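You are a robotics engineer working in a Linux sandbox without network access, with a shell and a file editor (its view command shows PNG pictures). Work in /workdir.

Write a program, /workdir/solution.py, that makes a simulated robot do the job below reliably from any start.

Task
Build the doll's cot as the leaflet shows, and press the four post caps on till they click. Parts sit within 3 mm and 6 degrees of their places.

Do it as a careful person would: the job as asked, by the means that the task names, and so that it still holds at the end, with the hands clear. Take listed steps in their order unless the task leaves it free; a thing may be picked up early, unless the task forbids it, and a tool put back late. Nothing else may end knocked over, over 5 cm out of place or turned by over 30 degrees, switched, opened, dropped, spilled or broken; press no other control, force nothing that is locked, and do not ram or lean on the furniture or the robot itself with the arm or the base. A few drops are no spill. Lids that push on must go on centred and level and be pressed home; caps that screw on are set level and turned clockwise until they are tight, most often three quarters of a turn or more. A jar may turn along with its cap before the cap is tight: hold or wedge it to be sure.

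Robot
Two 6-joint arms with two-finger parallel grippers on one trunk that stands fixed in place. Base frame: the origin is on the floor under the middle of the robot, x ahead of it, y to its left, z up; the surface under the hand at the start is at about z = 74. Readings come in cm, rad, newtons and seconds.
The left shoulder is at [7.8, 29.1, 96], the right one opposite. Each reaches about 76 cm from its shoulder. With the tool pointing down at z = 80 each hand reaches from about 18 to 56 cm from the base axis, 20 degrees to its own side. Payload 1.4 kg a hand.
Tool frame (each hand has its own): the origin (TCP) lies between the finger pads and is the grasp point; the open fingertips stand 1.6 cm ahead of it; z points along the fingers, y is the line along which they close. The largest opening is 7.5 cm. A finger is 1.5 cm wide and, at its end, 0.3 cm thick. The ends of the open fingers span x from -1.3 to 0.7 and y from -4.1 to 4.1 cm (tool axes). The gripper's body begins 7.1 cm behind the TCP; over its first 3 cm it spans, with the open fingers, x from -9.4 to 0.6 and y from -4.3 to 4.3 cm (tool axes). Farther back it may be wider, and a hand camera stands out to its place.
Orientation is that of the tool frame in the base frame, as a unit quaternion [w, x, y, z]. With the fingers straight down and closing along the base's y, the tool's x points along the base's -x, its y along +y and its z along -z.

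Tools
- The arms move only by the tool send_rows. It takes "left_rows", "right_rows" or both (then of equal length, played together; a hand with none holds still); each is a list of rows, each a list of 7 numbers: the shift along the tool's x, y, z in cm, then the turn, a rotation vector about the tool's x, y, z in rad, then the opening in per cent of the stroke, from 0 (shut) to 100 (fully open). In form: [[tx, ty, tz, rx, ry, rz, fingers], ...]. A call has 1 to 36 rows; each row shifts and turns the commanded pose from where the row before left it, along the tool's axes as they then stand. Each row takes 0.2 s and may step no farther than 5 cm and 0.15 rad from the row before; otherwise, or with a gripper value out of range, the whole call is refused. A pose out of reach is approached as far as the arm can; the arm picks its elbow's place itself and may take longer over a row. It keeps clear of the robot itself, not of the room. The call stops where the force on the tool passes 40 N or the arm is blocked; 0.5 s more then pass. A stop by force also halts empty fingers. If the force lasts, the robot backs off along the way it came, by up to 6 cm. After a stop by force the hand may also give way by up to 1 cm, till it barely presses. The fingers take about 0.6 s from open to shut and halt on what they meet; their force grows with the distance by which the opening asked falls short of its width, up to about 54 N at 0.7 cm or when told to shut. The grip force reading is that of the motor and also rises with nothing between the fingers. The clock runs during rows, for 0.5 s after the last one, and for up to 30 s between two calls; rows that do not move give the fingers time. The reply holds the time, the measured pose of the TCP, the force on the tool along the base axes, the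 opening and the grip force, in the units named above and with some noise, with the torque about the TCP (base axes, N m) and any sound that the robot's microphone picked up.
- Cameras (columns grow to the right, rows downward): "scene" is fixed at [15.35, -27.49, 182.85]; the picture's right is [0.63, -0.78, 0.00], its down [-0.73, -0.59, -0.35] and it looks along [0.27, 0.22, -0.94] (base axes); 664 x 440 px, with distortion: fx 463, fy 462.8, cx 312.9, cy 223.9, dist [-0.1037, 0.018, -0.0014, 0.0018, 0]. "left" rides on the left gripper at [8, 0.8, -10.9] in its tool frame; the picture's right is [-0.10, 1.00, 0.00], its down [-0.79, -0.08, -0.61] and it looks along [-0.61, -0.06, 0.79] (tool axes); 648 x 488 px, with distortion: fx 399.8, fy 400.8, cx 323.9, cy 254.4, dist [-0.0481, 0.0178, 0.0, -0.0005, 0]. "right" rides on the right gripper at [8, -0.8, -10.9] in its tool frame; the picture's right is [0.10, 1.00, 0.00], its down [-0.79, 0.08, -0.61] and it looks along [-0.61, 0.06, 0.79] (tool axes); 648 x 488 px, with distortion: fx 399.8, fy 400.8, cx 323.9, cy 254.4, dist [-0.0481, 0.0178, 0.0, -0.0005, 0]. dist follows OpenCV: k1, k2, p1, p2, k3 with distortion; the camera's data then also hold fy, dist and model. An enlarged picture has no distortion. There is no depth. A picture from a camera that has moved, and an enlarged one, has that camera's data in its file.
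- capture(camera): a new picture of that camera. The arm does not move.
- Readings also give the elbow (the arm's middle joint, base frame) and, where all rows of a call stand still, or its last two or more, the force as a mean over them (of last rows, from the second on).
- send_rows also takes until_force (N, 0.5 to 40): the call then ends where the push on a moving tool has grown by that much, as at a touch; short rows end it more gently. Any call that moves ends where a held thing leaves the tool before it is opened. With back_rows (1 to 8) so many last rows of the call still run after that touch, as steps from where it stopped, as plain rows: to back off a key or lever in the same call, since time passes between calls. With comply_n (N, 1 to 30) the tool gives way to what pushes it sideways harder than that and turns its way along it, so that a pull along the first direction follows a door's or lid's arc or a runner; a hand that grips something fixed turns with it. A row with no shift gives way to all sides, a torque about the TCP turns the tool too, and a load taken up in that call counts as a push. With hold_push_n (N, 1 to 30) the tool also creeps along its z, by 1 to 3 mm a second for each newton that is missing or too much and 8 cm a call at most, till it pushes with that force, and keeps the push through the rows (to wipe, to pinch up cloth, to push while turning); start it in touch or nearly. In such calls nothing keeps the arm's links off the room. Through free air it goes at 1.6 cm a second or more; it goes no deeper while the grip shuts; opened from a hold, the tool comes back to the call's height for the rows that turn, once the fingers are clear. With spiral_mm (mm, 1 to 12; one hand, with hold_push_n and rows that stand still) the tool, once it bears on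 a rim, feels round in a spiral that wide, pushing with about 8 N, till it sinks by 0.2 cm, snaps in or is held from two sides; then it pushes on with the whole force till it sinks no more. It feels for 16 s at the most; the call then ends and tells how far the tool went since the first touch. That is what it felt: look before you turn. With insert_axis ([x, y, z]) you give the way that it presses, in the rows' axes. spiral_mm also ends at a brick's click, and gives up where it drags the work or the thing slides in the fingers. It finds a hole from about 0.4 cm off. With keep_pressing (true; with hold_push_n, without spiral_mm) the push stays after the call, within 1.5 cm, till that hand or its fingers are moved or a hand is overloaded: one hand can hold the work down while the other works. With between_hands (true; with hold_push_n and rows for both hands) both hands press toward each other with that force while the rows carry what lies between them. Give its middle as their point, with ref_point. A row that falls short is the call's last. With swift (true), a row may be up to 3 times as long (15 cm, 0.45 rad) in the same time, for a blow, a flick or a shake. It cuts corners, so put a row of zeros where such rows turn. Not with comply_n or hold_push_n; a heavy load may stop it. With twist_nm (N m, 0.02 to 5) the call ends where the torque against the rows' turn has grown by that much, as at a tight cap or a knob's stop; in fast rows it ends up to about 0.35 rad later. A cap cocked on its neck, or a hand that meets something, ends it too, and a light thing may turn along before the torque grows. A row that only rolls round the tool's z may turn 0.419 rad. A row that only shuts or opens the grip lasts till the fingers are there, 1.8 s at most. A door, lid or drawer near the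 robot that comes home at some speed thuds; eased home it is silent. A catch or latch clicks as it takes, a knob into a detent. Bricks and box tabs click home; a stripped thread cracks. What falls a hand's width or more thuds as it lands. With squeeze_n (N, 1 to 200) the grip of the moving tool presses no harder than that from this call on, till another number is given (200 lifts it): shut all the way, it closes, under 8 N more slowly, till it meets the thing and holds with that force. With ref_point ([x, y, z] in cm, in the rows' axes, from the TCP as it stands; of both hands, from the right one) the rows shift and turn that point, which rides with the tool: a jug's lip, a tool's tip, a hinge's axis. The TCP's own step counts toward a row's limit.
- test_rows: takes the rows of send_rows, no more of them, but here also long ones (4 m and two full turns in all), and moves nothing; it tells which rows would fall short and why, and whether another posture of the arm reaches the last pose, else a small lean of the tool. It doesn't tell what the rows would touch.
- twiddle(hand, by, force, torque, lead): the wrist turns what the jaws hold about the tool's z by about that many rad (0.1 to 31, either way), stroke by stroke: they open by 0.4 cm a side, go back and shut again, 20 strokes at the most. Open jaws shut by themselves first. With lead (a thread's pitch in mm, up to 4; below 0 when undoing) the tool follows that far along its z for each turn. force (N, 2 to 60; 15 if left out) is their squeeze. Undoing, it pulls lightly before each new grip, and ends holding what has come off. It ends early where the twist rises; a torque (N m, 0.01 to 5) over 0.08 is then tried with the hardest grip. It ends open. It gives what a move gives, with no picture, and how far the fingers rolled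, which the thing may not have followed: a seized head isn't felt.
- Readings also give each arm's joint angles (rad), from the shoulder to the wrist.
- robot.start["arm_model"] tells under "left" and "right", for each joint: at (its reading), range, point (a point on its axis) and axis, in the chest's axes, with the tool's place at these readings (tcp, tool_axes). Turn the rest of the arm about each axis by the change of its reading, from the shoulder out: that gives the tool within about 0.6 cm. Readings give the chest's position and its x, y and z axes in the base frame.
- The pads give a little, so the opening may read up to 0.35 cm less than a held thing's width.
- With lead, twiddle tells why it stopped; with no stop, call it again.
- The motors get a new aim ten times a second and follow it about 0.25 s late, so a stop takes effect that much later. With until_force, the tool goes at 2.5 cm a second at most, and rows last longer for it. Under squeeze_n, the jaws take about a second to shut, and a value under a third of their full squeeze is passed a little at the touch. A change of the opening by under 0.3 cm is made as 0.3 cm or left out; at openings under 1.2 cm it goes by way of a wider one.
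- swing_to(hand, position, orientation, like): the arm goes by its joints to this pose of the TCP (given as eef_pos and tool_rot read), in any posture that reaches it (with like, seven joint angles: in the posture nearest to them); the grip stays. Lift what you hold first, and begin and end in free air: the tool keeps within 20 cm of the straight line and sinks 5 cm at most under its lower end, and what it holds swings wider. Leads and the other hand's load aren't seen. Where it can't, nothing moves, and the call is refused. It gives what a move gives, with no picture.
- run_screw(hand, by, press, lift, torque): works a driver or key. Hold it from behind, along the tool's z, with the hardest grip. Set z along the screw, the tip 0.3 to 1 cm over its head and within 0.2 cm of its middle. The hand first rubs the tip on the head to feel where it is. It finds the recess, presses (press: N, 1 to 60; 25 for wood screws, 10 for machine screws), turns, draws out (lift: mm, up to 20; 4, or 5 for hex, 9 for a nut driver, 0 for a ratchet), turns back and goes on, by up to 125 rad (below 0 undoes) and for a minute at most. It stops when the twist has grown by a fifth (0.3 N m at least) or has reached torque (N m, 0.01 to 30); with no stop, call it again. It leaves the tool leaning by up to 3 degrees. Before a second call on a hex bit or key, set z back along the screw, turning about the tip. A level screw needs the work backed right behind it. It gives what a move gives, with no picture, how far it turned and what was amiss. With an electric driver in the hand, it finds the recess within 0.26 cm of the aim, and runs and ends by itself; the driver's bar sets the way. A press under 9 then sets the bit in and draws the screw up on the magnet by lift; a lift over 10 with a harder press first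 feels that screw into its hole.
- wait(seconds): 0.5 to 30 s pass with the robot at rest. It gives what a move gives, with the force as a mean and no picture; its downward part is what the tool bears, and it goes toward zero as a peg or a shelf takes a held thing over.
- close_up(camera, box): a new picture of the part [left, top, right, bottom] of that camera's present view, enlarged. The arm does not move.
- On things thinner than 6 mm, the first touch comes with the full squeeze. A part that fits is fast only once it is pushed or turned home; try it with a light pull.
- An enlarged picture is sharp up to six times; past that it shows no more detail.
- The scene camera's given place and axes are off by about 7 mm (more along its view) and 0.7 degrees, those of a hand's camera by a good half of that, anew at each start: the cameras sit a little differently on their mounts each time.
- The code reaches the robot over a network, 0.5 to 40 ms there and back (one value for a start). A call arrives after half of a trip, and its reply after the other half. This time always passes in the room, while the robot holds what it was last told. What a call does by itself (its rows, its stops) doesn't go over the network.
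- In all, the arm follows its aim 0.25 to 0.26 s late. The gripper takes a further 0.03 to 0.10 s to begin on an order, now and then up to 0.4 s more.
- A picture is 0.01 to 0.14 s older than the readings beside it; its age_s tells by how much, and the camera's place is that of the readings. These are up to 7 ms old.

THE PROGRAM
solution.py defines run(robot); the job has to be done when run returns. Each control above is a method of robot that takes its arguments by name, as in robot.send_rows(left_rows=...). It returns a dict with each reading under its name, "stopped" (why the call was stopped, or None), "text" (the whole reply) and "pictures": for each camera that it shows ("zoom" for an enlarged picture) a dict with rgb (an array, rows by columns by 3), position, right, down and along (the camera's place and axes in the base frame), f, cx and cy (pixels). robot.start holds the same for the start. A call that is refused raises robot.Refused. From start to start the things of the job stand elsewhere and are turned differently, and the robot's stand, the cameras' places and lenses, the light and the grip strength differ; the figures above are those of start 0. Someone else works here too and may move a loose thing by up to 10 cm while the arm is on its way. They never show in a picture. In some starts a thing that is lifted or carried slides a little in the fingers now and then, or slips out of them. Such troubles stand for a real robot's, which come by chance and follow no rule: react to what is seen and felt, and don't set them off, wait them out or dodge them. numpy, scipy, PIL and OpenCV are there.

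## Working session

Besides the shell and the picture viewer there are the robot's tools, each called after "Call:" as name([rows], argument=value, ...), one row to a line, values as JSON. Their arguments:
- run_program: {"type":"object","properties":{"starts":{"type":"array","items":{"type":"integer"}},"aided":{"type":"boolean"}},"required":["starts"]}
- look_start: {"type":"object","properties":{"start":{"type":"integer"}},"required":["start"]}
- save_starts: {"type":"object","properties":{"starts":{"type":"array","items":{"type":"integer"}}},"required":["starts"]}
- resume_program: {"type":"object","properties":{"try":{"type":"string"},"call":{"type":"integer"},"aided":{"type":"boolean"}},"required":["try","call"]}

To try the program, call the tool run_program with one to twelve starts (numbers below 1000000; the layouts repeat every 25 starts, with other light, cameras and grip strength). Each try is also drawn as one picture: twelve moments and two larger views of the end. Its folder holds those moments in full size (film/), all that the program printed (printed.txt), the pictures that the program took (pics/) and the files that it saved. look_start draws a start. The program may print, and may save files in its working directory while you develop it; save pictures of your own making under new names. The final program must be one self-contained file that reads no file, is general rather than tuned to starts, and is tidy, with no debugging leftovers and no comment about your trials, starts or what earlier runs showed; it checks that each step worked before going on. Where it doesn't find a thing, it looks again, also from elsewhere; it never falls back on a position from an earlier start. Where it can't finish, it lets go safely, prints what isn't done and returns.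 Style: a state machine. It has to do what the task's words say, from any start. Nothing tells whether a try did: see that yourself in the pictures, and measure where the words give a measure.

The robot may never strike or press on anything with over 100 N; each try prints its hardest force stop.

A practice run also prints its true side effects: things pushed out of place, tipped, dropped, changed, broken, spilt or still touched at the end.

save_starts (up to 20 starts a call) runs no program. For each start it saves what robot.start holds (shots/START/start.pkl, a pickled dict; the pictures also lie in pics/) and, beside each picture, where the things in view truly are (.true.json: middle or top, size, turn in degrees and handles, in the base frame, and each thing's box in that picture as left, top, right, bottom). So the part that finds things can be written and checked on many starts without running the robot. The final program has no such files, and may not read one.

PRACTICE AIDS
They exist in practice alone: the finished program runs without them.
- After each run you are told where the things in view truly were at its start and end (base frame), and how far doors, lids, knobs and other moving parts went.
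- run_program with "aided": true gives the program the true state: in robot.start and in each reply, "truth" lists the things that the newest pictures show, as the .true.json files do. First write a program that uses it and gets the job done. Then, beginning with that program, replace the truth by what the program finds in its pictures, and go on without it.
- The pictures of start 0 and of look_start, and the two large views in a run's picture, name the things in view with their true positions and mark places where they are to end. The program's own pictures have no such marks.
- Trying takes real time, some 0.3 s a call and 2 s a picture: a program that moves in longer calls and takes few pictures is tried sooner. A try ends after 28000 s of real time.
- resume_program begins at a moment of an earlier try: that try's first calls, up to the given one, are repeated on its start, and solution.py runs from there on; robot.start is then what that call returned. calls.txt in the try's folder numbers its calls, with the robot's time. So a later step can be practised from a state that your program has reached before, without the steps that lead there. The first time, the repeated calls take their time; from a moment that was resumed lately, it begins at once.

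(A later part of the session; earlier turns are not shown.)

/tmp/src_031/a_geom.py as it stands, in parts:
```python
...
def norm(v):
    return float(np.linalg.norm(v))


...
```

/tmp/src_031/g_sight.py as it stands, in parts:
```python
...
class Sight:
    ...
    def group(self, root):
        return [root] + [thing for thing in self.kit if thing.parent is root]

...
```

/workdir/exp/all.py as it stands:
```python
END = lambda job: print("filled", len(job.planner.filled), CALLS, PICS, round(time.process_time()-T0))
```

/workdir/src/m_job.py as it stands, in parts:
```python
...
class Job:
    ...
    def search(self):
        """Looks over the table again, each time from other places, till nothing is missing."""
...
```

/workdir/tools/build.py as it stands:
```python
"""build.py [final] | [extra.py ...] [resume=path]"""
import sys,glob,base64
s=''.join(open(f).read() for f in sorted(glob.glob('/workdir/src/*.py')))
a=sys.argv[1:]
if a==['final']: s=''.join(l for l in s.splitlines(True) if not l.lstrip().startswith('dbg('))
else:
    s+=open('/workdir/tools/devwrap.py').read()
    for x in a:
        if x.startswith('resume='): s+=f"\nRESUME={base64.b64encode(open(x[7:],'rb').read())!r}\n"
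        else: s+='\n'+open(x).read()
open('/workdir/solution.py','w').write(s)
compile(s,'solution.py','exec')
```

View /workdir/runs/027_start110/film.png

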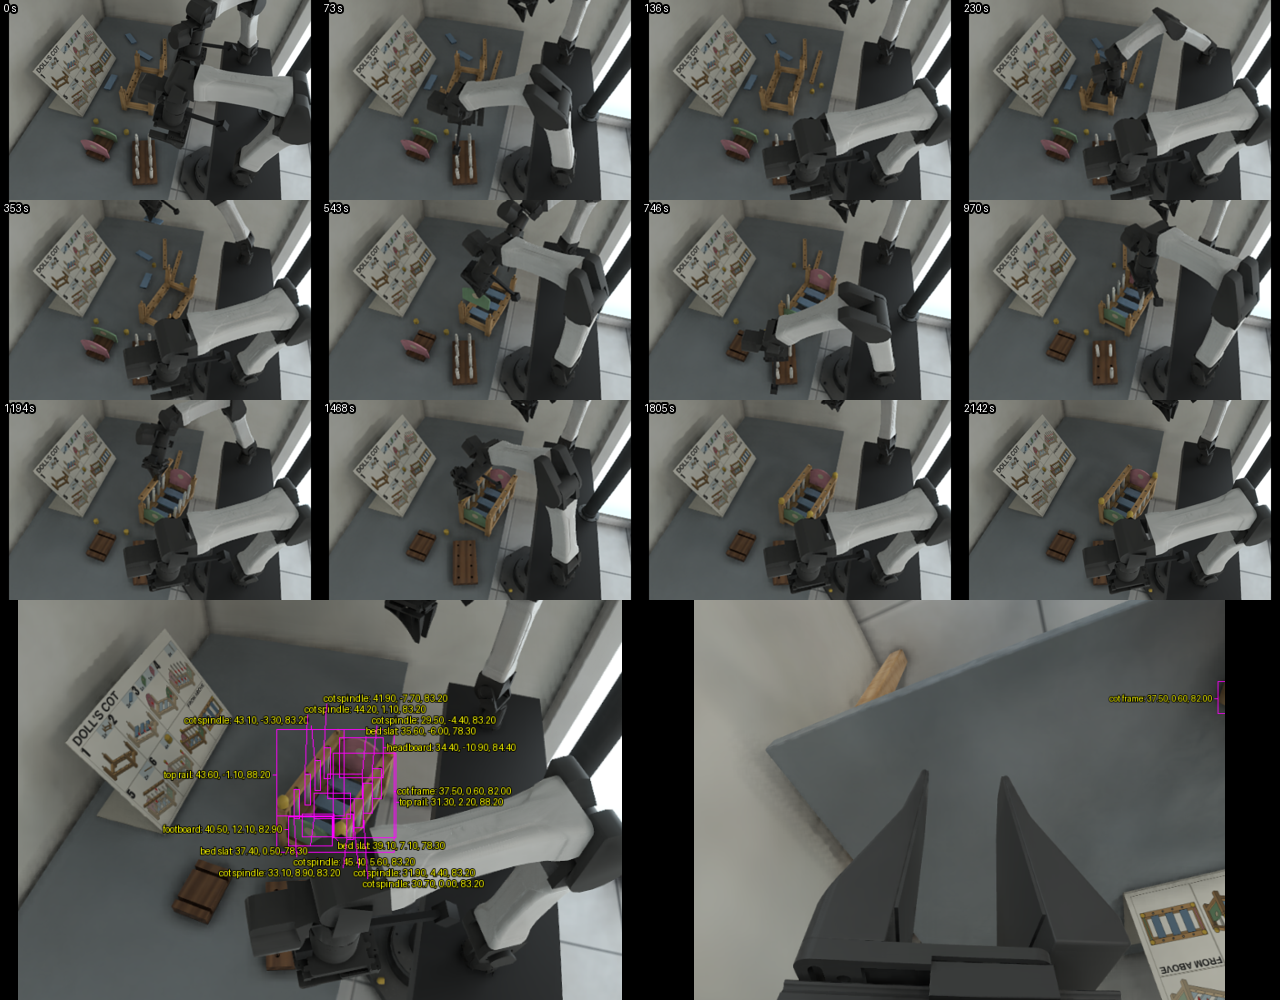

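```bash
cd /workdir && python3 - <<'EOF'
import glob,re,numpy as np
for d in sorted(glob.glob('runs/02[5-9]_*')+glob.glob('runs/03*')):
    try: L=open(d+'/log.txt',errors='ignore').read().split('\n')
    except: continue
    last=None; out=[]; kind='';st=''
    for l in L:
        if '== approach' in l: kind=' '.join(l.split()[5:7])[:8]; last=np.zeros(6)
        if '== hand_over' in l: last=None
        if '== ' in l: st=l.split()[4]
        m=re.search(r'held in \d+ n=.*?\[(.*?)\]',l)
        if m:
            x=np.array(m.group(1).split(),float)
            if last is not None and (np.linalg.norm((x-last)[:3])>0.33 or np.linalg.norm((x-last)[3:])>0.09): out.append(f"{kind}@{l.split()[0][1:]}/{st[:3]} {(x-last)[[0,2,4]].round(2)}")
            last=x
        if 'LOST' in l: out.append('LOST '+l.split()[4])
    if out: print(d[5:],'; '.join(out)[:260])
EOF
```

```text
026_start18 LOST slat
026_start21 right sl@304/ent [-0.19 -0.09  0.13]
027_start101 left hea@330/car [-0.52  1.27 -0.  ]
027_start102 LOST top
027_start103 right po@1218/ent [-0.09 -0.37 -0.01]; right po@1225/ent [-0.24 -0.77  0.  ]; right po@1225/ent [0.2  0.51 0.03]; right po@1270/ent [-0.1  -0.56  0.01]; right po@1270/ent [ 0.06  0.62 -0.01]; LOST post; LOST post
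027_start104 left hea@290/ent [0.27 0.46 0.  ]
027_start110 LOST post; left pos@981/car [0.08 0.4  0.02]; left pos@1030/car [-0.25  0.39  0.03]
027_start111 right sl@214/ent [-0.18  0.04  0.1 ]; right sl@233/ent [-0.2   0.11  0.11]; right sl@264/ent [ 0.01 -0.1   0.11]; right sl@294/ent [0.05 0.   0.14]; right sl@314/ent [-0.2   0.33 -0.02]; right sl@323/ent [0.3  0.21 0.14]
027_start112 right sl@361/ent [-0.16 -0.    0.1 ]; left pos@1000/car [-0.25  0.45  0.04]; right po@1097/car [ 0.58 -0.26  0.02]
027_start124 right po@65/set [-0.36  0.45  0.02]; right sp@529/ent [ 0.35 -0.43 -0.04]
028_start107 left hea@373/car [-0.31  0.35 -0.06]
028_start108 left foo@322/car [0.13 0.4  0.07]; right to@927/car [ 0.1   0.33 -0.01]
028_start113 left foo@387/car [-0.32  0.11  0.02]; LOST top; LOST top; right to@2959/set [ 0.44  0.43 -0.02]
028_start114 left pos@65/set [-0.25  0.24  0.03]
029_start135 right sl@222/car [-0.24  0.23 -0.01]; left foo@394/car [0.13 0.43 0.07]; left pos@1123/car [-0.01  0.38  0.02]
029_start139 left pos@1357/car [-0.21  0.38  0.02]; right po@1402/car [ 0.02  0.33 -0.01]
030_start125 left hea@490/car [ 0.73 -0.11 -0.  ]
030_start126 left foo@276/car [0.01 0.29 0.09]
030_start127 right sl@126/car [-0.    0.35 -0.01]
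030_start128 left foo@453/car [-0.16  0.47  0.  ]
030_start129 right po@902/car [-0.25  0.3   0.01]
030_start130 right sl@220/dip [-0.17 -0.21  0.15]; LOST top; LOST top
030_start132 right sl@189/car [ 0.06  0.36 -0.07]; right sl@191/car [ 0.45  0.06 -0.08]; left hea@367/car [-0.51  0.15  0.01]; left foo@432/car [-0.5   0.47 -0.01]; left top@874/car [ 0.31  0.24 -0.02]; right po@917/car [-0.25  0.27  0.03]; right po@957/car [-0.23  0.3   0
030_start134 right sl@130/car [-0.23  0.26  0.  ]; left pos@939/car [-0.14  0.34  0.02]
031_start210 left pos@1023/car [-0.03  0.58  0.06]; left pos@1103/car [-0.12  0.36 -0.02]
031_start213 left hea@337/car [ 0.46 -0.38 -0.05]
031_start214 left pos@859/car [-0.21  0.36  0.02]; right po@899/car [0.21 0.35 0.  ]
031_start220 left hea@386/car [-1.18  0.35  0.01]; left hea@397/car [ 0.94 -0.43 -0.  ]
031_start221 LOST top
031_start222 left hea@240/car [-0.39 -0.3   0.  ]; right sp@594/car [ 0.12 -0.34 -0.02]; right to@714/car [ 0.11  0.41 -0.01]; right po@794/car [-0.33  0.09  0.02]
031_start224 right po@64/set [-0.2   0.27  0.  ]; right sp@699/car [-0.06 -0.43 -0.02]
```

```bash
cd /workdir && grep -a -A32 "^\[823 p185" runs/031_start221/log.txt | cut -c1-150; grep -a -A62 "^\[883 p216" runs/030_start130/log.txt | grep -av "frame in" | cut -c1-150; sed -n 828,840p runs/031_start221/calls.txt | cut -c1-200; cat /tmp/pa.txt /tmp/pb.txt | grep -c . ; cat /tmp/pa.txt /tmp/pb.txt | grep -e '-[-A-Zt[p]' -e SWEEP -e LOOP -e EXC
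```

```text
[823 p185 120s] frame in 185 right None [ 46.682 -13.233   0.787]
[823 p185 120s]   loose top rail 185 n=186 0.99 0.99 0.89 x=0.1
[823 p185 120s] change [-0.03   0.218 -0.136  0.     0.001 -0.003]
[823 p185 120s] == grip
[825 p185 121s] descent [-0.028  0.072 -0.249  0.015  0.017 -0.001]
[833 p185 121s] grasp miss [ 0.2   -0.087  0.03  -0.026 -0.05  -0.002]
[835 p185 121s] opening 2.12 2.2
[836 p185 121s] == carry right top rail [ 45. -58.] to [ 0.   6.4 13.5] pitch 0.45 at [0.  0.  1.8] cost 2.0
[837 p185 121s] STOPPED stopped in row 6 (right hand): the held thing left the tool; the commanded pose is now the measured one
[838 p185 121s] TROUBLE the right arm stopped in row 6 (right hand): the held thing left the tool; the commanded pose is now the measured one
[838 p185 121s] == recover
[839 p185 121s] LOST top rail [ 45.609 -58.164  88.417]
[841 p185 121s] == choose
[841 p185 121s] == search
[844 p186 121s] frame in 186 right 591 0.90 0.88 0.72 x=1.1 [ 46.687 -13.203   0.787]
[844 p186 121s] == choose
[844 p186 122s] == approach right top rail [ 45. -58.] to [ 0.   6.4 13.5] pitch 0.45 at [0.  0.  1.8] cost 2.6
[847 p187 122s] frame in 187 right None [ 46.687 -13.203   0.787]
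[847 p187 122s]   loose top rail 187 n=295 1.00 1.00 0.97 x=0.4
[849 p188 122s] frame in 188 right None [ 46.687 -13.203   0.787]
[849 p188 122s]   loose top rail 188 n=190 0.99 0.99 0.89 x=0.1
[849 p188 122s] change [-0.365  0.101  0.142  0.     0.005 -0.003]
[849 p188 122s] == grip
[851 p188 122s] descent [-0.025 -0.046  0.002 -0.028 -0.007 -0.024]
[853 p188 122s] grasp miss [-0.044  0.022  0.058  0.012  0.015  0.023]
[855 p188 122s] opening 2.12 2.2
[856 p188 122s] == carry right top rail [ 45. -58.] to [ 0.   6.4 13.5] pitch 0.45 at [0.  0.  1.8] cost 2.6
[859 p189 122s] frame in 189 right 389 0.93 0.89 0.79 x=1.2 [ 46.678 -13.177   0.788]
[860 p190 122s]   held in 190 n=169 0.92 0.91 0.81 x=1.4 [ 0.089  0.001  0.081  0.    -0.009 -0.001] ERR None
[862 p191 122s] frame in 191 right 296 0.93 0.91 0.79 x=0.4 [ 46.681 -13.172   0.788]
[862 p191 122s]   held in 191 n=172 0.96 0.92 0.83 x=0.5 [ 0.095  0.004  0.09   0.    -0.011 -0.002] ERR None
[862 p191 122s] == enter
[868 p192 123s] frame in 192 right 259 0.94 0.92 0.82 x=1.3 [ 46.685 -13.178   0.788]
[868 p192 123s]   held in 192 n=173 0.95 0.90 0.83 x=0.3 [ 0.097  0.006  0.094  0.001 -0.011 -0.002] ERR None
[868 p192 123s] miss [ 0.33   0.014  0.145  0.017 -0.143 -0.016]
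[873 p193 123s] frame in 193 right 260 0.94 0.92 0.83 x=1.8 [ 46.695 -13.195   0.787]
[883 p216 75s]   loose top rail 216 n=178 0.90 0.90 0.39 x=0.3
[883 p216 75s] change [-0.231  0.276  0.108  0.     0.002 -0.009]
[883 p216 75s] == grip
[885 p216 75s] descent [ 0.069  0.146  0.038  0.017 -0.01  -0.035]
[888 p216 75s] grasp miss [-0.004 -0.081  0.062 -0.026 -0.019  0.005]
[890 p216 75s] opening 2.12 2.2
[891 p216 75s] == carry right top rail [ 40. -66.] to [ 0.  -6.4 13.5] pitch 0.45 at [0.  0.  1.8] cost 2.4
[892 p216 75s] STOPPED stopped in row 6 (right hand): the held thing left the tool; the commanded pose is now the measured one
[893 p216 75s] TROUBLE the right arm stopped in row 6 (right hand): the held thing left the tool; the commanded pose is now the measured one
[893 p216 75s] == recover
[894 p216 75s] LOST top rail [ 41.087 -66.163  86.649]
[896 p216 75s] == choose
[896 p216 75s] == search
[912 p222 78s] == choose
[912 p222 78s] == approach right top rail [ 29. -57.] to [ 0.  -6.4 13.5] pitch 0.45 at [0.  0.  1.8] cost 2.5
[915 p223 78s]   loose top rail 223 n=300 0.98 0.98 0.85 x=0.3
[917 p224 78s]   loose top rail 224 n=182 0.95 0.95 0.76 x=0.4
[917 p224 78s] change [-0.147  0.282  0.117  0.001  0.002 -0.008]
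[917 p224 78s] == grip
[919 p224 78s] descent [ 0.074 -0.102 -0.003 -0.011 -0.03  -0.013]
[922 p224 78s] grasp miss [ 0.073  0.007 -0.     0.008 -0.026  0.012]
[924 p224 78s] opening 2.12 2.2
[925 p224 78s] == carry right top rail [ 29. -57.] to [ 0.  -6.4 13.5] pitch 0.45 at [0.  0.  1.8] cost 2.5
[926 p224 78s] STOPPED stopped in row 7 (right hand): the held thing left the tool; the commanded pose is now the measured one
[927 p224 78s] TROUBLE the right arm stopped in row 7 (right hand): the held thing left the tool; the commanded pose is now the measured one
[927 p224 78s] == recover
[928 p224 79s] LOST top rail [ 28.957 -56.428  89.187]
[930 p224 79s] == choose
[930 p224 79s] == search
[948 p230 81s] == choose
[948 p230 81s] == approach right top rail [ 30. -57.] to [-0.  -6.4 13.5] pitch 0.30 at [0.  0.  1.9] cost 3.7
[951 p231 81s]   loose top rail 231 n=300 0.99 0.99 0.93 x=0.3
[953 p232 81s]   loose top rail 232 n=187 0.97 0.97 0.70 x=0.3
[953 p232 81s] change [-0.029  0.124  0.131  0.001  0.001 -0.001]
[953 p232 81s] == grip
[955 p232 81s] descent [ 0.031  0.09  -0.018 -0.002  0.017  0.005]
[956 p232 81s] grasp miss [-0.01  -0.065 -0.001 -0.003 -0.02  -0.014]
[958 p232 81s] opening 2.12 2.2
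[959 p232 81s] == carry right top rail [ 30. -57.] to [-0.  -6.4 13.5] pitch 0.30 at [0.  0.  1.9] cost 3.7
[964 p234 82s]   held in 234 n=156 0.92 0.81 0.22 x=1.2 [ 0.114  0.001  0.05   0.    -0.006 -0.   ] ERR (array([ 0.08, -0.06,  0.02]), 17)
[966 p235 82s]   held in 235 n=154 0.97 0.97 0.77 x=0.6 [ 0.142  0.003  0.053  0.    -0.008 -0.   ] ERR (array([-0.01, -0.14, -0.04]), 1)
[966 p235 82s] == enter
[970 p236 82s]   held in 236 n=154 0.98 0.97 0.95 x=0.4 [ 0.151  0.004  0.057  0.    -0.009 -0.   ] ERR (array([-0.1 , -0.15, -0.02]), 1)
[970 p236 82s] miss [ 0.004 -0.008  0.025  0.045  0.014 -0.014] seen [ 0.03   0.001  0.026  0.036  0.008 -0.011]
[975 p236 83s]   press -0.20648212054236126
828 1231.4 s send_rows
829 1232.3 s send_rows
830 1233.2 s send_rows
831 1234.2 s send_rows
832 1235.1 s send_rows
833 1236.0 s send_rows
834 1237.2 s send_rows
835 1238.3 s send_rows
836 1240.0 s send_rows
837 1242.2 s send_rows
838 1242.9 s swing_to
839 1244.0 s send_rows
840 1245.2 s send_rows
0
```

```bash
cd /workdir && sleep 420; cat /tmp/pa.txt /tmp/pb.txt | grep -c . ; cat /tmp/pa.txt /tmp/pb.txt | grep -e '-[-A-Za-z[]' -e SWEEP -e LOOP -e EXC -e frame -e DRAG
```

```text
71
0 2: slat [ 75. -41.] gap 2.7 n0 [DRAG slat 14][t cap 29][frame 7]tttddeeeeeeeellpppp (53s)
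0 3: slat [ 67. -36.] gap 2.4 n0 [slat 12][t cap 29][frame 7]tttddeeeeeeeellpppp (53s)
2 3: post cap [ 43. -12.] gap 2.2 n0 [t cap 21][t cap 3][frame 12]tttddeeeeeeeellpppp (21s)
2 6: post cap [ 58. -24.] gap 2.4 n0 [frame 12]tttddeeeeeeeellpppp (18s)
2 7: top rail [ 47. -32.] gap 1.6 n0 [ rail 9][t cap 18][t cap 3][frame 12]tttddeeeeeeeellpppp (22s)
4 3: slat [50. -1.] gap 2.0 n0 [DRAG slat 4][DRAG slat 7]tt-[frame 6][slat 10][frame 6]tddeeeeeeeellpppp (80s)
1 4: slat [ 63. -34.] gap 1.5 n1 [DRAG slat 14]ttddeeeeeeeellpppp (11s)
1 5: slat [ 59. -38.] gap 3.1 n1 [DRAG slat 4]ttddeeeeeeeellpppp (11s)
1 7: slat [ 59. -38.] gap 3.4 n1 [DRAG slat 4]ttddeeeeeeeellpppp (11s)
1 8: slat [ 52. -22.] gap 3.0 n2 [DRAG slat 4][slat 2]tddeeeeeeeellpppp (11s)
1 9: slat [ 54. -25.] gap 1.5 n0 [DRAG slat 10][frame 6]tttddeeeeeeeellpppp (27s)
3 0: post cap [ 51. -22.] gap 1.5 n0 [t cap 23][t cap 13][frame 14]tttddeeeeeeeellpppp (26s)
3 1: slat [ 72. -48.] gap 2.7 n0 [DRAG slat 4][slat 13]tttddeeeeeeeellpppp (9s)
3 4: post cap [ 46. -13.] gap 3.0 n0 [t cap 14][t cap 13][frame 14]tttddeeeeeeeellpppp (23s)
3 7: post cap [ 48. -42.] gap 1.8 n0 [t cap 7][frame 14]tttddeeeeeeeellpppp (23s)
3 9: post cap [ 35. -16.] gap 2.4 n0 [t cap 13][frame 14]tttddeeeeeeeellpppp (23s)
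5 6: slat [ 62. -56.] gap 3.3 n1 [DRAG slat 7]ttddeeeeeeeellpppp (7s)
7 4: slat [60. -3.] gap 2.4 n1 [DRAG slat 7]ttddeeeeeeeellpppp (9s)
```

```bash
cd /workdir && python3 tools/build.py exp/all.py
```

```text
(no output)
```

Call:
run_program(starts=[217,300,301,302,303,304,305,307,308,309,311,323])

```text
start 217: the program ran to its end; ended at 1442 s after 1071 calls; force stops 0; side effects: none; picture: runs/032_start217/film.png
truly, at the start (base frame, cm): cot frame middle [40.0, -22.6, 82.0], turned -91.0 degrees; bed slat middle [55.4, -29.7, 74.5], turned -22.0 degrees; bed slat middle [46.7, -51.8, 74.5], turned -125.0 degrees; headboard middle [54.6, 9.8, 80.2], turned -115.0 degrees; footboard middle [51.4, 2.8, 78.7], turned -115.0 degrees; cot spindle middle [30.3, 18.1, 80.6], turned -174.0 degrees; cot spindle middle [30.8, 13.7, 80.6], turned -174.0 degrees; cot spindle middle [31.2, 9.2, 80.6], turned -174.0 degrees; cot spindle middle [31.6, 4.7, 80.6], turned -174.0 degrees; cot spindle middle [35.3, 18.6, 80.6], turned -174.0 degrees; cot spindle middle [35.7, 14.2, 80.6], turned -174.0 degrees; cot spindle middle [36.2, 9.7, 80.6], turned -174.0 degrees; cot spindle middle [36.6, 5.2, 80.6], turned -174.0 degrees; top rail middle [25.1, -48.7, 74.7], turned -108.0 degrees; top rail middle [33.9, -57.3, 74.7], turned 88.0 degrees; post cap middle [29.9, -1.0, 75.2], turned 118.0 degrees
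truly, at the end (base frame, cm): cot frame middle [40.0, -22.7, 82.0], turned -91.0 degrees; bed slat middle [40.0, -15.8, 78.3], turned -91.0 degrees; bed slat middle [40.0, -22.6, 78.3], turned -91.0 degrees; bed slat middle [39.9, -29.4, 78.3], turned 90.0 degrees; headboard middle [40.2, -10.8, 84.4], turned -91.0 degrees; footboard middle [39.9, -34.5, 82.9], turned -91.0 degrees; cot spindle middle [46.4, -20.5, 83.2], turned 134.0 degrees; cot spindle middle [46.5, -15.9, 83.2], turned 89.0 degrees; cot spindle middle [33.5, -29.4, 83.2], turned 21.0 degrees; cot spindle middle [33.6, -20.3, 83.2], turned 89.0 degrees; cot spindle middle [46.3, -29.7, 83.2], turned 110.0 degrees; cot spindle middle [46.4, -25.0, 83.2], turned 88.0 degrees; cot spindle middle [33.6, -24.9, 83.2], turned 21.0 degrees; top rail middle [33.6, -22.5, 88.2], turned 89.0 degrees; top rail middle [46.4, -22.7, 88.2], turned -91.0 degrees; post cap middle [33.8, -10.7, 90.1], turned 121.0 degrees
Setback: the hand is held up at the headboard.
The cot is built.
filled 19 [1071] [215] 64

start 300: the program ran to its end; ended at 1798 s after 1278 calls; force stops 0; side effects: none; picture: runs/032_start300/film.png
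truly, at the start (base frame, cm): cot frame middle [44.6, -11.2, 82.0], turned -93.0 degrees; bed slat middle [55.6, -32.3, 74.5], turned -122.0 degrees; bed slat middle [30.4, -31.4, 74.5], turned -132.0 degrees; bed slat middle [70.0, -45.5, 74.5], turned -161.0 degrees; headboard middle [57.3, 23.2, 80.2], turned -55.0 degrees; footboard middle [61.7, 17.0, 78.7], turned -55.0 degrees; cot spindle middle [33.5, 26.5, 80.6], turned 166.0 degrees; cot spindle middle [32.4, 22.2, 80.6], turned 166.0 degrees; cot spindle middle [31.3, 17.8, 80.6], turned 166.0 degrees; cot spindle middle [30.2, 13.4, 80.6], turned 166.0 degrees; cot spindle middle [38.3, 25.3, 80.6], turned 166.0 degrees; cot spindle middle [37.2, 20.9, 80.6], turned 166.0 degrees; cot spindle middle [36.2, 16.6, 80.6], turned 166.0 degrees; cot spindle middle [35.1, 12.2, 80.6], turned 166.0 degrees; top rail middle [38.2, -39.8, 74.7], turned -90.0 degrees; top rail middle [43.4, -44.5, 74.7], turned -96.0 degrees
truly, at the end (base frame, cm): cot frame middle [35.3, -8.0, 82.0], turned -105.0 degrees; bed slat middle [33.5, -14.6, 78.3], turned -105.0 degrees; bed slat middle [35.3, -8.0, 78.3], turned -105.0 degrees; bed slat middle [37.1, -1.4, 78.3], turned -105.0 degrees; headboard middle [32.2, -19.5, 84.4], turned -105.0 degrees; footboard middle [38.4, 3.5, 82.9], turned -105.0 degrees; cot spindle middle [30.9, 0.4, 83.2], turned 142.0 degrees; cot spindle middle [42.1, -7.4, 83.2], turned -171.0 degrees; cot spindle middle [40.9, -11.9, 83.2], turned 160.0 degrees; cot spindle middle [43.3, -2.9, 83.2], turned -145.0 degrees; cot spindle middle [39.7, -16.3, 83.2], turned 119.0 degrees; top rail middle [41.5, -9.6, 88.2], turned 75.0 degrees; top rail middle [29.1, -6.3, 88.2], turned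 75.0 degrees; post cap middle [26.0, -17.8, 90.1], turned -130.0 degrees; post cap middle [38.4, -21.1, 90.1], turned 29.0 degrees; post cap middle [32.2, 5.2, 90.1], turned 145.0 degrees
Setback: the spindle is out of sight.
Setback: the spindle does not go in.
The cot is built.
filled 19 [1278] [256] 111

start 301: the program ran to its end; ended at 1454 s after 1015 calls; force stops 0; side effects: none; picture: runs/032_start301/film.png
truly, at the start (base frame, cm): cot frame middle [49.3, -9.7, 82.0], turned 94.0 degrees; bed slat middle [59.4, -27.3, 74.5], turned 87.0 degrees; bed slat middle [54.2, -37.0, 74.5], turned 171.0 degrees; bed slat middle [48.1, -66.5, 74.5], turned -163.0 degrees; headboard middle [55.1, 16.4, 80.2], turned -105.0 degrees; footboard middle [53.1, 9.1, 78.7], turned -105.0 degrees; cot spindle middle [34.2, 26.7, 80.6], turned -176.0 degrees; cot spindle middle [34.6, 22.2, 80.6], turned -176.0 degrees; cot spindle middle [34.9, 17.8, 80.6], turned -176.0 degrees; cot spindle middle [35.2, 13.3, 80.6], turned -176.0 degrees; cot spindle middle [39.2, 27.1, 80.6], turned -176.0 degrees; cot spindle middle [39.5, 22.6, 80.6], turned -176.0 degrees; cot spindle middle [39.9, 18.1, 80.6], turned -176.0 degrees; cot spindle middle [40.2, 13.6, 80.6], turned -176.0 degrees; top rail middle [34.8, -43.2, 74.7], turned 105.0 degrees; top rail middle [47.4, -44.4, 74.7], turned -94.0 degrees
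truly, at the end (base frame, cm): cot frame middle [42.9, -8.7, 82.0], turned 59.0 degrees; bed slat middle [39.3, -14.5, 78.3], turned 59.0 degrees; bed slat middle [42.9, -8.7, 78.3], turned 58.0 degrees; bed slat middle [46.4, -2.9, 78.3], turned -121.0 degrees; headboard middle [36.8, -18.9, 84.4], turned -121.0 degrees; footboard middle [49.0, 1.5, 82.9], turned -122.0 degrees; cot spindle middle [33.9, -11.3, 83.2], turned 172.0 degrees; cot spindle middle [36.2, -7.4, 83.2], turned 82.0 degrees; cot spindle middle [44.8, -17.9, 83.2], turned 82.0 degrees; cot spindle middle [49.6, -10.1, 83.2], turned 101.0 degrees; cot spindle middle [38.6, -3.4, 83.2], turned 36.0 degrees; cot spindle middle [41.0, 0.5, 83.2], turned 104.0 degrees; cot spindle middle [52.0, -6.1, 83.2], turned -120.0 degrees; cot spindle middle [47.2, -14.0, 83.2], turned -166.0 degrees; top rail middle [37.4, -5.4, 88.2], turned -121.0 degrees; top rail middle [48.4, -12.0, 88.2], turned 59.0 degrees
Setback: the spindle is out of sight.
The cot is built.
filled 19 [1015] [207] 93

start 302: the program ran to its end; ended at 1690 s after 1207 calls; force stops 0; side effects: none; picture: runs/032_start302/film.png
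truly, at the start (base frame, cm): cot frame middle [52.9, -7.0, 82.0], turned -97.0 degrees; bed slat middle [54.6, -55.9, 74.5], turned 116.0 degrees; bed slat middle [56.2, -40.1, 74.5], turned -92.0 degrees; bed slat middle [62.3, -33.3, 74.5], turned 101.0 degrees; headboard middle [60.0, 26.1, 80.2], turned -92.0 degrees; footboard middle [59.8, 18.5, 78.7], turned -92.0 degrees; cot spindle middle [39.9, 26.7, 80.6], turned -168.0 degrees; cot spindle middle [40.9, 22.3, 80.6], turned -168.0 degrees; cot spindle middle [41.8, 17.9, 80.6], turned -168.0 degrees; cot spindle middle [42.8, 13.5, 80.6], turned -168.0 degrees; cot spindle middle [44.8, 27.8, 80.6], turned -168.0 degrees; cot spindle middle [45.8, 23.4, 80.6], turned -168.0 degrees; cot spindle middle [46.7, 19.0, 80.6], turned -168.0 degrees; cot spindle middle [47.7, 14.6, 80.6], turned -168.0 degrees; top rail middle [39.0, -34.3, 74.7], turned -97.0 degrees; top rail middle [73.2, -45.8, 74.7], turned 177.0 degrees
truly, at the end (base frame, cm): cot frame middle [43.8, -6.8, 82.0], turned -91.0 degrees; bed slat middle [43.7, -6.7, 78.3], turned 89.0 degrees; bed slat middle [43.7, -13.6, 78.3], turned 90.0 degrees; headboard middle [43.7, -18.6, 84.4], turned 89.0 degrees; footboard middle [43.9, 5.1, 82.9], turned -91.0 degrees; cot spindle middle [37.5, 0.2, 83.2], turned 134.0 degrees; cot spindle middle [50.3, 0.1, 83.2], turned -91.0 degrees; cot spindle middle [50.2, -9.1, 83.2], turned -113.0 degrees; cot spindle middle [50.1, -13.7, 83.2], turned 112.0 degrees; cot spindle middle [37.3, -9.0, 83.2], turned 136.0 degrees; cot spindle middle [50.2, -4.5, 83.2], turned 179.0 degrees; cot spindle middle [37.3, -13.6, 83.2], turned 135.0 degrees; cot spindle middle [37.4, -4.4, 83.2], turned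 179.0 degrees; top rail middle [37.4, -6.6, 88.2], turned -91.0 degrees; top rail middle [50.2, -6.8, 88.2], turned -91.0 degrees; post cap middle [50.3, 5.1, 90.1], turned -9.0 degrees
Setback: the hand is held up at the spindle.
Setback: the hand is held up at the top rail.
The cot is built.
filled 19 [1207] [242] 114

start 303: the program ran to its end; ended at 1614 s after 1161 calls; force stops 0; side effects: none; picture: runs/032_start303/film.png
truly, at the start (base frame, cm): cot frame middle [60.9, -23.1, 82.0], turned 104.0 degrees; bed slat middle [35.0, -43.6, 74.5], turned -167.0 degrees; bed slat middle [60.0, -68.0, 74.5], turned -100.0 degrees; bed slat middle [63.4, -49.9, 74.5], turned 84.0 degrees; headboard middle [57.6, 9.1, 80.2], turned -125.0 degrees; footboard middle [53.3, 2.9, 78.7], turned -125.0 degrees; cot spindle middle [34.9, 5.1, 80.6], turned -169.0 degrees; cot spindle middle [35.7, 0.6, 80.6], turned -169.0 degrees; cot spindle middle [36.6, -3.8, 80.6], turned -169.0 degrees; cot spindle middle [37.4, -8.2, 80.6], turned -169.0 degrees; cot spindle middle [39.8, 6.0, 80.6], turned -169.0 degrees; cot spindle middle [40.6, 1.6, 80.6], turned -169.0 degrees; cot spindle middle [41.5, -2.9, 80.6], turned -169.0 degrees; cot spindle middle [42.3, -7.3, 80.6], turned -169.0 degrees; top rail middle [41.5, -55.0, 74.7], turned -90.0 degrees; top rail middle [49.4, -57.6, 74.7], turned -86.0 degrees
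truly, at the end (base frame, cm): cot frame middle [51.7, -28.3, 82.0], turned 60.0 degrees; bed slat middle [48.4, -34.2, 78.3], turned -120.0 degrees; bed slat middle [51.7, -28.3, 78.3], turned -119.0 degrees; bed slat middle [55.0, -22.5, 78.3], turned 60.0 degrees; headboard middle [57.6, -18.0, 84.4], turned 60.0 degrees; footboard middle [45.8, -38.7, 82.9], turned 61.0 degrees; cot spindle middle [53.9, -37.5, 83.2], turned 107.0 degrees; cot spindle middle [58.4, -29.5, 83.2], turned 82.0 degrees; cot spindle middle [47.3, -23.2, 83.2], turned 151.0 degrees; cot spindle middle [49.6, -19.2, 83.2], turned 60.0 degrees; cot spindle middle [56.1, -33.5, 83.2], turned 152.0 degrees; cot spindle middle [60.7, -25.5, 83.2], turned 83.0 degrees; cot spindle middle [45.0, -27.2, 83.2], turned 81.0 degrees; cot spindle middle [42.7, -31.2, 83.2], turned 128.0 degrees; top rail middle [57.3, -31.5, 88.2], turned 60.0 degrees; top rail middle [46.1, -25.1, 88.2], turned 60.0 degrees
The cot is built.
filled 19 [1161] [237] 121

start 304: the program ran to its end; ended at 1605 s after 1149 calls; force stops 0; side effects: none; picture: runs/032_start304/film.png
truly, at the start (base frame, cm): cot frame middle [42.9, -4.9, 82.0], turned -94.0 degrees; bed slat middle [58.6, 1.7, 74.5], turned -50.0 degrees; bed slat middle [65.8, -32.9, 74.5], turned -82.0 degrees; bed slat middle [44.9, -46.4, 74.5], turned 7.0 degrees; headboard middle [56.8, 24.6, 80.2], turned -81.0 degrees; footboard middle [58.0, 17.0, 78.7], turned -81.0 degrees; cot spindle middle [38.7, 31.8, 80.6], turned 176.0 degrees; cot spindle middle [38.4, 27.4, 80.6], turned 176.0 degrees; cot spindle middle [38.1, 22.9, 80.6], turned 176.0 degrees; cot spindle middle [37.8, 18.4, 80.6], turned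 176.0 degrees; cot spindle middle [43.7, 31.5, 80.6], turned 176.0 degrees; cot spindle middle [43.4, 27.0, 80.6], turned 176.0 degrees; cot spindle middle [43.1, 22.5, 80.6], turned 176.0 degrees; cot spindle middle [42.7, 18.0, 80.6], turned 176.0 degrees; top rail middle [35.1, -51.2, 74.7], turned 106.0 degrees; top rail middle [27.7, -22.8, 74.7], turned -95.0 degrees
truly, at the end (base frame, cm): cot frame middle [42.7, -4.9, 82.0], turned -95.0 degrees; bed slat middle [43.2, 1.8, 78.3], turned -95.0 degrees; bed slat middle [42.6, -4.9, 78.3], turned -94.0 degrees; bed slat middle [42.1, -11.7, 78.3], turned 86.0 degrees; headboard middle [43.6, 6.9, 84.4], turned -95.0 degrees; footboard middle [41.7, -16.8, 82.9], turned -95.0 degrees; cot spindle middle [36.5, -2.1, 83.2], turned 131.0 degrees; cot spindle middle [48.9, -7.7, 83.2], turned 107.0 degrees; cot spindle middle [49.6, 1.5, 83.2], turned -95.0 degrees; cot spindle middle [48.5, -12.3, 83.2], turned 131.0 degrees; cot spindle middle [36.1, -6.7, 83.2], turned 108.0 degrees; cot spindle middle [36.8, 2.5, 83.2], turned -162.0 degrees; cot spindle middle [49.3, -3.1, 83.2], turned -94.0 degrees; cot spindle middle [35.8, -11.3, 83.2], turned 108.0 degrees; top rail middle [36.3, -4.4, 88.2], turned -94.0 degrees; top rail middle [49.1, -5.5, 88.2], turned -95.0 degrees
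Setback: the frame is out of sight.
The cot is built.
filled 19 [1149] [234] 108

start 305: the program ran to its end; ended at 1732 s after 1212 calls; force stops 0; side effects: none; picture: runs/032_start305/film.png
truly, at the start (base frame, cm): cot frame middle [37.0, -24.7, 82.0], turned -102.0 degrees; bed slat middle [47.3, -46.3, 74.5], turned 63.0 degrees; bed slat middle [58.4, -42.3, 74.5], turned -162.0 degrees; bed slat middle [63.5, -59.7, 74.5], turned 18.0 degrees; headboard middle [50.1, 6.1, 80.2], turned -86.0 degrees; footboard middle [50.7, -1.5, 78.7], turned -86.0 degrees; cot spindle middle [34.6, 16.6, 80.6], turned 180.0 degrees; cot spindle middle [34.6, 12.1, 80.6], turned 180.0 degrees; cot spindle middle [34.6, 7.6, 80.6], turned 180.0 degrees; cot spindle middle [34.6, 3.1, 80.6], turned 180.0 degrees; cot spindle middle [39.6, 16.6, 80.6], turned 180.0 degrees; cot spindle middle [39.6, 12.1, 80.6], turned 180.0 degrees; cot spindle middle [39.6, 7.6, 80.6], turned 180.0 degrees; cot spindle middle [39.6, 3.1, 80.6], turned 180.0 degrees; top rail middle [29.7, -56.5, 74.7], turned -96.0 degrees; top rail middle [41.0, -65.4, 74.7], turned 71.0 degrees
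truly, at the end (base frame, cm): cot frame middle [37.2, -14.5, 82.0], turned 161.0 degrees; bed slat middle [43.6, -16.8, 78.3], turned 161.0 degrees; bed slat middle [30.7, -12.4, 78.3], turned -18.0 degrees; bed slat middle [37.1, -14.6, 78.3], turned -19.0 degrees; headboard middle [26.0, -10.7, 84.4], turned 161.0 degrees; footboard middle [48.5, -18.4, 82.9], turned -19.0 degrees; cot spindle middle [32.7, -6.3, 83.2], turned -176.0 degrees; cot spindle middle [45.8, -10.7, 83.2], turned 69.0 degrees; cot spindle middle [41.4, -9.2, 83.2], turned 139.0 degrees; cot spindle middle [32.9, -19.9, 83.2], turned 139.0 degrees; cot spindle middle [37.1, -7.7, 83.2], turned -176.0 degrees; cot spindle middle [37.3, -21.4, 83.2], turned -178.0 degrees; cot spindle middle [41.7, -22.8, 83.2], turned 70.0 degrees; cot spindle middle [28.6, -18.4, 83.2], turned 116.0 degrees; top rail middle [35.1, -20.6, 88.2], turned -19.0 degrees; top rail middle [39.2, -8.5, 88.2], turned 161.0 degrees
Setback: the right arm stopped in row 8 (right hand): the held thing left the tool; the commanded pose is now the measured one.
Setback: the headboard is out of sight.
Setback: the headboard is out of sight.
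Setback: the headboard is out of sight.
Setback: the headboard is out of sight.
Setback: the headboard is out of sight.
Setback: the headboard is out of sight.
The cot is built.
filled 19 [1212] [250] 118

start 307: the program ran to its end; ended at 1971 s after 1521 calls; force stops 0; side effects: none; picture: runs/032_start307/film.png
truly, at the start (base frame, cm): cot frame middle [38.5, -9.7, 82.0], turned -94.0 degrees; bed slat middle [58.4, -7.5, 74.5], turned 168.0 degrees; bed slat middle [56.9, -35.8, 74.5], turned 170.0 degrees; bed slat middle [53.0, -50.9, 74.5], turned -176.0 degrees; headboard middle [53.5, 18.1, 80.2], turned -99.0 degrees; footboard middle [52.3, 10.6, 78.7], turned -99.0 degrees; cot spindle middle [31.6, 33.2, 80.6], turned 168.0 degrees; cot spindle middle [30.7, 28.8, 80.6], turned 168.0 degrees; cot spindle middle [29.8, 24.4, 80.6], turned 168.0 degrees; cot spindle middle [28.8, 20.0, 80.6], turned 168.0 degrees; cot spindle middle [36.5, 32.2, 80.6], turned 168.0 degrees; cot spindle middle [35.6, 27.8, 80.6], turned 168.0 degrees; cot spindle middle [34.6, 23.4, 80.6], turned 168.0 degrees; cot spindle middle [33.7, 19.0, 80.6], turned 168.0 degrees; top rail middle [35.7, -44.7, 74.7], turned 81.0 degrees; top rail middle [24.7, -30.7, 74.7], turned 85.0 degrees
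truly, at the end (base frame, cm): cot frame middle [38.1, -3.2, 82.0], turned 180.0 degrees; bed slat middle [44.8, -3.3, 78.3], turned 180.0 degrees; bed slat middle [38.1, -3.2, 78.3], turned 180.0 degrees; bed slat middle [31.2, -3.2, 78.3], turned 0.0 degrees; headboard middle [50.0, -3.3, 84.4], turned 180.0 degrees; footboard middle [26.1, -3.2, 82.9], turned 180.0 degrees; cot spindle middle [45.0, 3.1, 83.2], turned -45.0 degrees; cot spindle middle [40.4, 3.1, 83.2], turned 67.0 degrees; cot spindle middle [31.2, 3.2, 83.2], turned 90.0 degrees; cot spindle middle [45.0, -9.7, 83.2], turned 112.0 degrees; cot spindle middle [31.1, -9.6, 83.2], turned 68.0 degrees; cot spindle middle [40.3, -9.6, 83.2], turned 22.0 degrees; cot spindle middle [35.8, 3.2, 83.2], turned 67.0 degrees; cot spindle middle [35.7, -9.6, 83.2], turned -157.0 degrees; top rail middle [38.0, -9.6, 88.2], turned 180.0 degrees; top rail middle [38.1, 3.2, 88.2], turned 180.0 degrees
Setback: the slat is gone.
Setback: there is no way to go on.
The cot is built.
filled 19 [1521] [326] 130

start 308: the program ran to its end; ended at 1797 s after 1130 calls; force stops 0; side effects: none; picture: runs/032_start308/film.png
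truly, at the start (base frame, cm): cot frame middle [42.8, -10.8, 82.0], turned 81.0 degrees; bed slat middle [29.3, -12.5, 74.5], turned 176.0 degrees; bed slat middle [43.7, -43.4, 74.5], turned 116.0 degrees; bed slat middle [42.9, -33.8, 74.5], turned 115.0 degrees; headboard middle [46.1, 21.1, 80.2], turned -104.0 degrees; footboard middle [44.3, 13.7, 78.7], turned -104.0 degrees; cot spindle middle [28.4, 22.7, 80.6], turned -174.0 degrees; cot spindle middle [28.8, 18.2, 80.6], turned -174.0 degrees; cot spindle middle [29.3, 13.8, 80.6], turned -174.0 degrees; cot spindle middle [29.8, 9.3, 80.6], turned -174.0 degrees; cot spindle middle [33.3, 23.2, 80.6], turned -174.0 degrees; cot spindle middle [33.8, 18.8, 80.6], turned -174.0 degrees; cot spindle middle [34.3, 14.3, 80.6], turned -174.0 degrees; cot spindle middle [34.8, 9.8, 80.6], turned -174.0 degrees; top rail middle [21.9, -47.6, 74.7], turned 68.0 degrees; top rail middle [46.4, -60.0, 74.7], turned 12.0 degrees
truly, at the end (base frame, cm): cot frame middle [46.8, -5.7, 82.0], turned 81.0 degrees; bed slat middle [47.9, 1.0, 78.3], turned -99.0 degrees; bed slat middle [45.6, -12.5, 78.3], turned 81.0 degrees; bed slat middle [46.7, -5.8, 78.3], turned 81.0 degrees; headboard middle [44.9, -17.4, 84.4], turned -99.0 degrees; footboard middle [48.7, 6.0, 82.9], turned -100.0 degrees; cot spindle middle [40.1, -7.0, 83.2], turned 170.0 degrees; cot spindle middle [54.3, 0.0, 83.2], turned 126.0 degrees; cot spindle middle [53.5, -4.5, 83.2], turned 102.0 degrees; cot spindle middle [39.4, -11.5, 83.2], turned 126.0 degrees; cot spindle middle [41.6, 2.1, 83.2], turned 81.0 degrees; cot spindle middle [40.9, -2.4, 83.2], turned 126.0 degrees; cot spindle middle [52.7, -9.0, 83.2], turned 81.0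 degrees; cot spindle middle [52.0, -13.6, 83.2], turned 148.0 degrees; top rail middle [18.7, -36.2, 74.7], turned 55.0 degrees; top rail middle [53.1, -6.8, 88.2], turned 81.0 degrees
Setback: the headboard is out of sight.
Setback: the headboard is out of sight.
Setback: the right arm stopped in row 8 (right hand): the held thing left the tool; the commanded pose is now the measured one.
Setback: there is no way to go on.
Setback: the right arm fell short.
Setback: the top rail is gone.
Setback: there is no way to go on.
Setback: there is no way to go on.
Setback: there is no way to go on.
Setback: there is no way to go on.
Setback: there is no way to go on.
Setback: there is no way to go on.
Not done: 1 top rail, 4 post cap
filled 14 [1130] [266] 161

start 309: the program ran to its end; ended at 1480 s after 1058 calls; force stops 0; side effects: none; picture: runs/032_start309/film.png
truly, at the start (base frame, cm): cot frame middle [43.0, -3.6, 82.0], turned -82.0 degrees; bed slat middle [48.6, -28.9, 74.5], turned 90.0 degrees; bed slat middle [54.5, -39.6, 74.5], turned -18.0 degrees; bed slat middle [62.4, -51.3, 74.5], turned -90.0 degrees; headboard middle [62.3, 26.8, 80.2], turned -124.0 degrees; footboard middle [58.1, 20.5, 78.7], turned -124.0 degrees; cot spindle middle [31.0, 36.2, 80.6], turned -161.0 degrees; cot spindle middle [32.4, 31.9, 80.6], turned -161.0 degrees; cot spindle middle [33.9, 27.7, 80.6], turned -161.0 degrees; cot spindle middle [35.3, 23.4, 80.6], turned -161.0 degrees; cot spindle middle [35.7, 37.8, 80.6], turned -161.0 degrees; cot spindle middle [37.2, 33.5, 80.6], turned -161.0 degrees; cot spindle middle [38.6, 29.3, 80.6], turned -161.0 degrees; cot spindle middle [40.1, 25.0, 80.6], turned -161.0 degrees; top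 rail middle [38.0, -34.5, 74.7], turned -90.0 degrees; top rail middle [28.7, -22.7, 74.7], turned -92.0 degrees
truly, at the end (base frame, cm): cot frame middle [41.2, 6.8, 82.0], turned -74.0 degrees; bed slat middle [43.1, 0.2, 78.3], turned 105.0 degrees; bed slat middle [39.4, 13.4, 78.3], turned -74.0 degrees; bed slat middle [41.3, 6.8, 78.3], turned -75.0 degrees; headboard middle [44.5, -4.7, 84.4], turned -75.0 degrees; footboard middle [38.0, 18.2, 82.9], turned -74.0 degrees; cot spindle middle [34.5, 7.3, 83.2], turned -141.0 degrees; cot spindle middle [35.7, 2.9, 83.2], turned -74.0 degrees; cot spindle middle [48.0, 6.3, 83.2], turned -97.0 degrees; cot spindle middle [46.8, 10.7, 83.2], turned 173.0 degrees; cot spindle middle [36.9, -1.6, 83.2], turned 106.0 degrees; cot spindle middle [45.5, 15.2, 83.2], turned -119.0 degrees; cot spindle middle [49.2, 1.9, 83.2], turned -142.0 degrees; cot spindle middle [33.2, 11.7, 83.2], turned 173.0 degrees; top rail middle [35.1, 5.1, 88.2], turned 106.0 degrees; top rail middle [47.4, 8.5, 88.2], turned -74.0 degrees
The cot is built.
filled 19 [1058] [219] 108

start 311: the program ran to its end; ended at 1422 s after 1003 calls; force stops 0; side effects: none; picture: runs/032_start311/film.png
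truly, at the start (base frame, cm): cot frame middle [48.1, -11.5, 82.0], turned -166.0 degrees; bed slat middle [60.0, -29.0, 74.5], turned -33.0 degrees; bed slat middle [62.7, -44.9, 74.5], turned -62.0 degrees; bed slat middle [52.3, -61.8, 74.5], turned 37.0 degrees; headboard middle [58.0, 18.1, 80.2], turned -92.0 degrees; footboard middle [57.7, 10.5, 78.7], turned -92.0 degrees; cot spindle middle [35.8, 24.1, 80.6], turned -169.0 degrees; cot spindle middle [36.7, 19.6, 80.6], turned -169.0 degrees; cot spindle middle [37.6, 15.2, 80.6], turned -169.0 degrees; cot spindle middle [38.5, 10.8, 80.6], turned -169.0 degrees; cot spindle middle [40.7, 25.0, 80.6], turned -169.0 degrees; cot spindle middle [41.6, 20.6, 80.6], turned -169.0 degrees; cot spindle middle [42.5, 16.2, 80.6], turned -169.0 degrees; cot spindle middle [43.4, 11.8, 80.6], turned -169.0 degrees; top rail middle [36.5, -47.7, 74.7], turned -97.0 degrees; top rail middle [43.7, -47.5, 74.7], turned -84.0 degrees
truly, at the end (base frame, cm): cot frame middle [43.6, -8.5, 82.0], turned -165.0 degrees; bed slat middle [37.1, -10.4, 78.3], turned 16.0 degrees; bed slat middle [43.6, -8.5, 78.3], turned 16.0 degrees; bed slat middle [50.2, -6.7, 78.3], turned -165.0 degrees; headboard middle [55.1, -5.3, 84.4], turned -165.0 degrees; footboard middle [32.1, -11.6, 82.9], turned -165.0 degrees; cot spindle middle [44.1, -1.7, 83.2], turned 128.0 degrees; cot spindle middle [47.5, -14.0, 83.2], turned 128.0 degrees; cot spindle middle [38.7, -16.5, 83.2], turned 150.0 degrees; cot spindle middle [52.0, -12.8, 83.2], turned 127.0 degrees; cot spindle middle [35.3, -4.1, 83.2], turned 128.0 degrees; cot spindle middle [39.7, -2.9, 83.2], turned 83.0 degrees; cot spindle middle [48.6, -0.4, 83.2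], turned -142.0 degrees; cot spindle middle [43.1, -15.2, 83.2], turned 172.0 degrees; top rail middle [45.3, -14.6, 88.2], turned 15.0 degrees; top rail middle [42.0, -2.3, 88.2], turned 16.0 degrees
The cot is built.
filled 19 [1003] [199] 93

start 323: the program ran to its end; ended at 1536 s after 1044 calls; force stops 0; side effects: none; picture: runs/032_start323/film.png
truly, at the start (base frame, cm): cot frame middle [47.5, -22.3, 82.0], turned -94.0 degrees; bed slat middle [60.7, -40.8, 74.5], turned -77.0 degrees; bed slat middle [56.1, -50.2, 74.5], turned -77.0 degrees; bed slat middle [60.7, -66.4, 74.5], turned 50.0 degrees; headboard middle [62.4, 8.3, 80.2], turned -112.0 degrees; footboard middle [59.6, 1.2, 78.7], turned -112.0 degrees; cot spindle middle [41.6, 17.6, 80.6], turned -173.0 degrees; cot spindle middle [42.2, 13.2, 80.6], turned -173.0 degrees; cot spindle middle [42.7, 8.7, 80.6], turned -173.0 degrees; cot spindle middle [43.3, 4.2, 80.6], turned -173.0 degrees; cot spindle middle [46.6, 18.3, 80.6], turned -173.0 degrees; cot spindle middle [47.2, 13.8, 80.6], turned -173.0 degrees; cot spindle middle [47.7, 9.3, 80.6], turned -173.0 degrees; cot spindle middle [48.3, 4.9, 80.6], turned -173.0 degrees; top rail middle [44.1, -59.5, 74.7], turned -93.0 degrees; top rail middle [52.1, -70.9, 74.7], turned -90.0 degrees
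truly, at the end (base frame, cm): cot frame middle [44.9, -15.9, 82.0], turned -105.0 degrees; bed slat middle [46.7, -9.3, 78.3], turned -105.0 degrees; bed slat middle [43.2, -22.4, 78.3], turned -105.0 degrees; bed slat middle [44.8, -15.8, 78.3], turned 75.0 degrees; headboard middle [41.8, -27.3, 84.4], turned 75.0 degrees; footboard middle [48.0, -4.4, 82.9], turned -105.0 degrees; cot spindle middle [38.1, -16.4, 83.2], turned -172.0 degrees; cot spindle middle [52.9, -10.9, 83.2], turned -172.0 degrees; cot spindle middle [49.3, -24.2, 83.2], turned 143.0 degrees; cot spindle middle [51.7, -15.3, 83.2], turned 118.0 degrees; cot spindle middle [40.5, -7.6, 83.2], turned -105.0 degrees; cot spindle middle [39.3, -12.0, 83.2], turned -128.0 degrees; cot spindle middle [36.9, -20.9, 83.2], turned -127.0 degrees; cot spindle middle [50.5, -19.7, 83.2], turned 97.0 degrees; top rail middle [38.7, -14.2, 88.2], turned 75.0 degrees; top rail middle [51.1, -17.5, 88.2], turned 75.0 degrees
The cot is built.
filled 19 [1044] [207] 124
```

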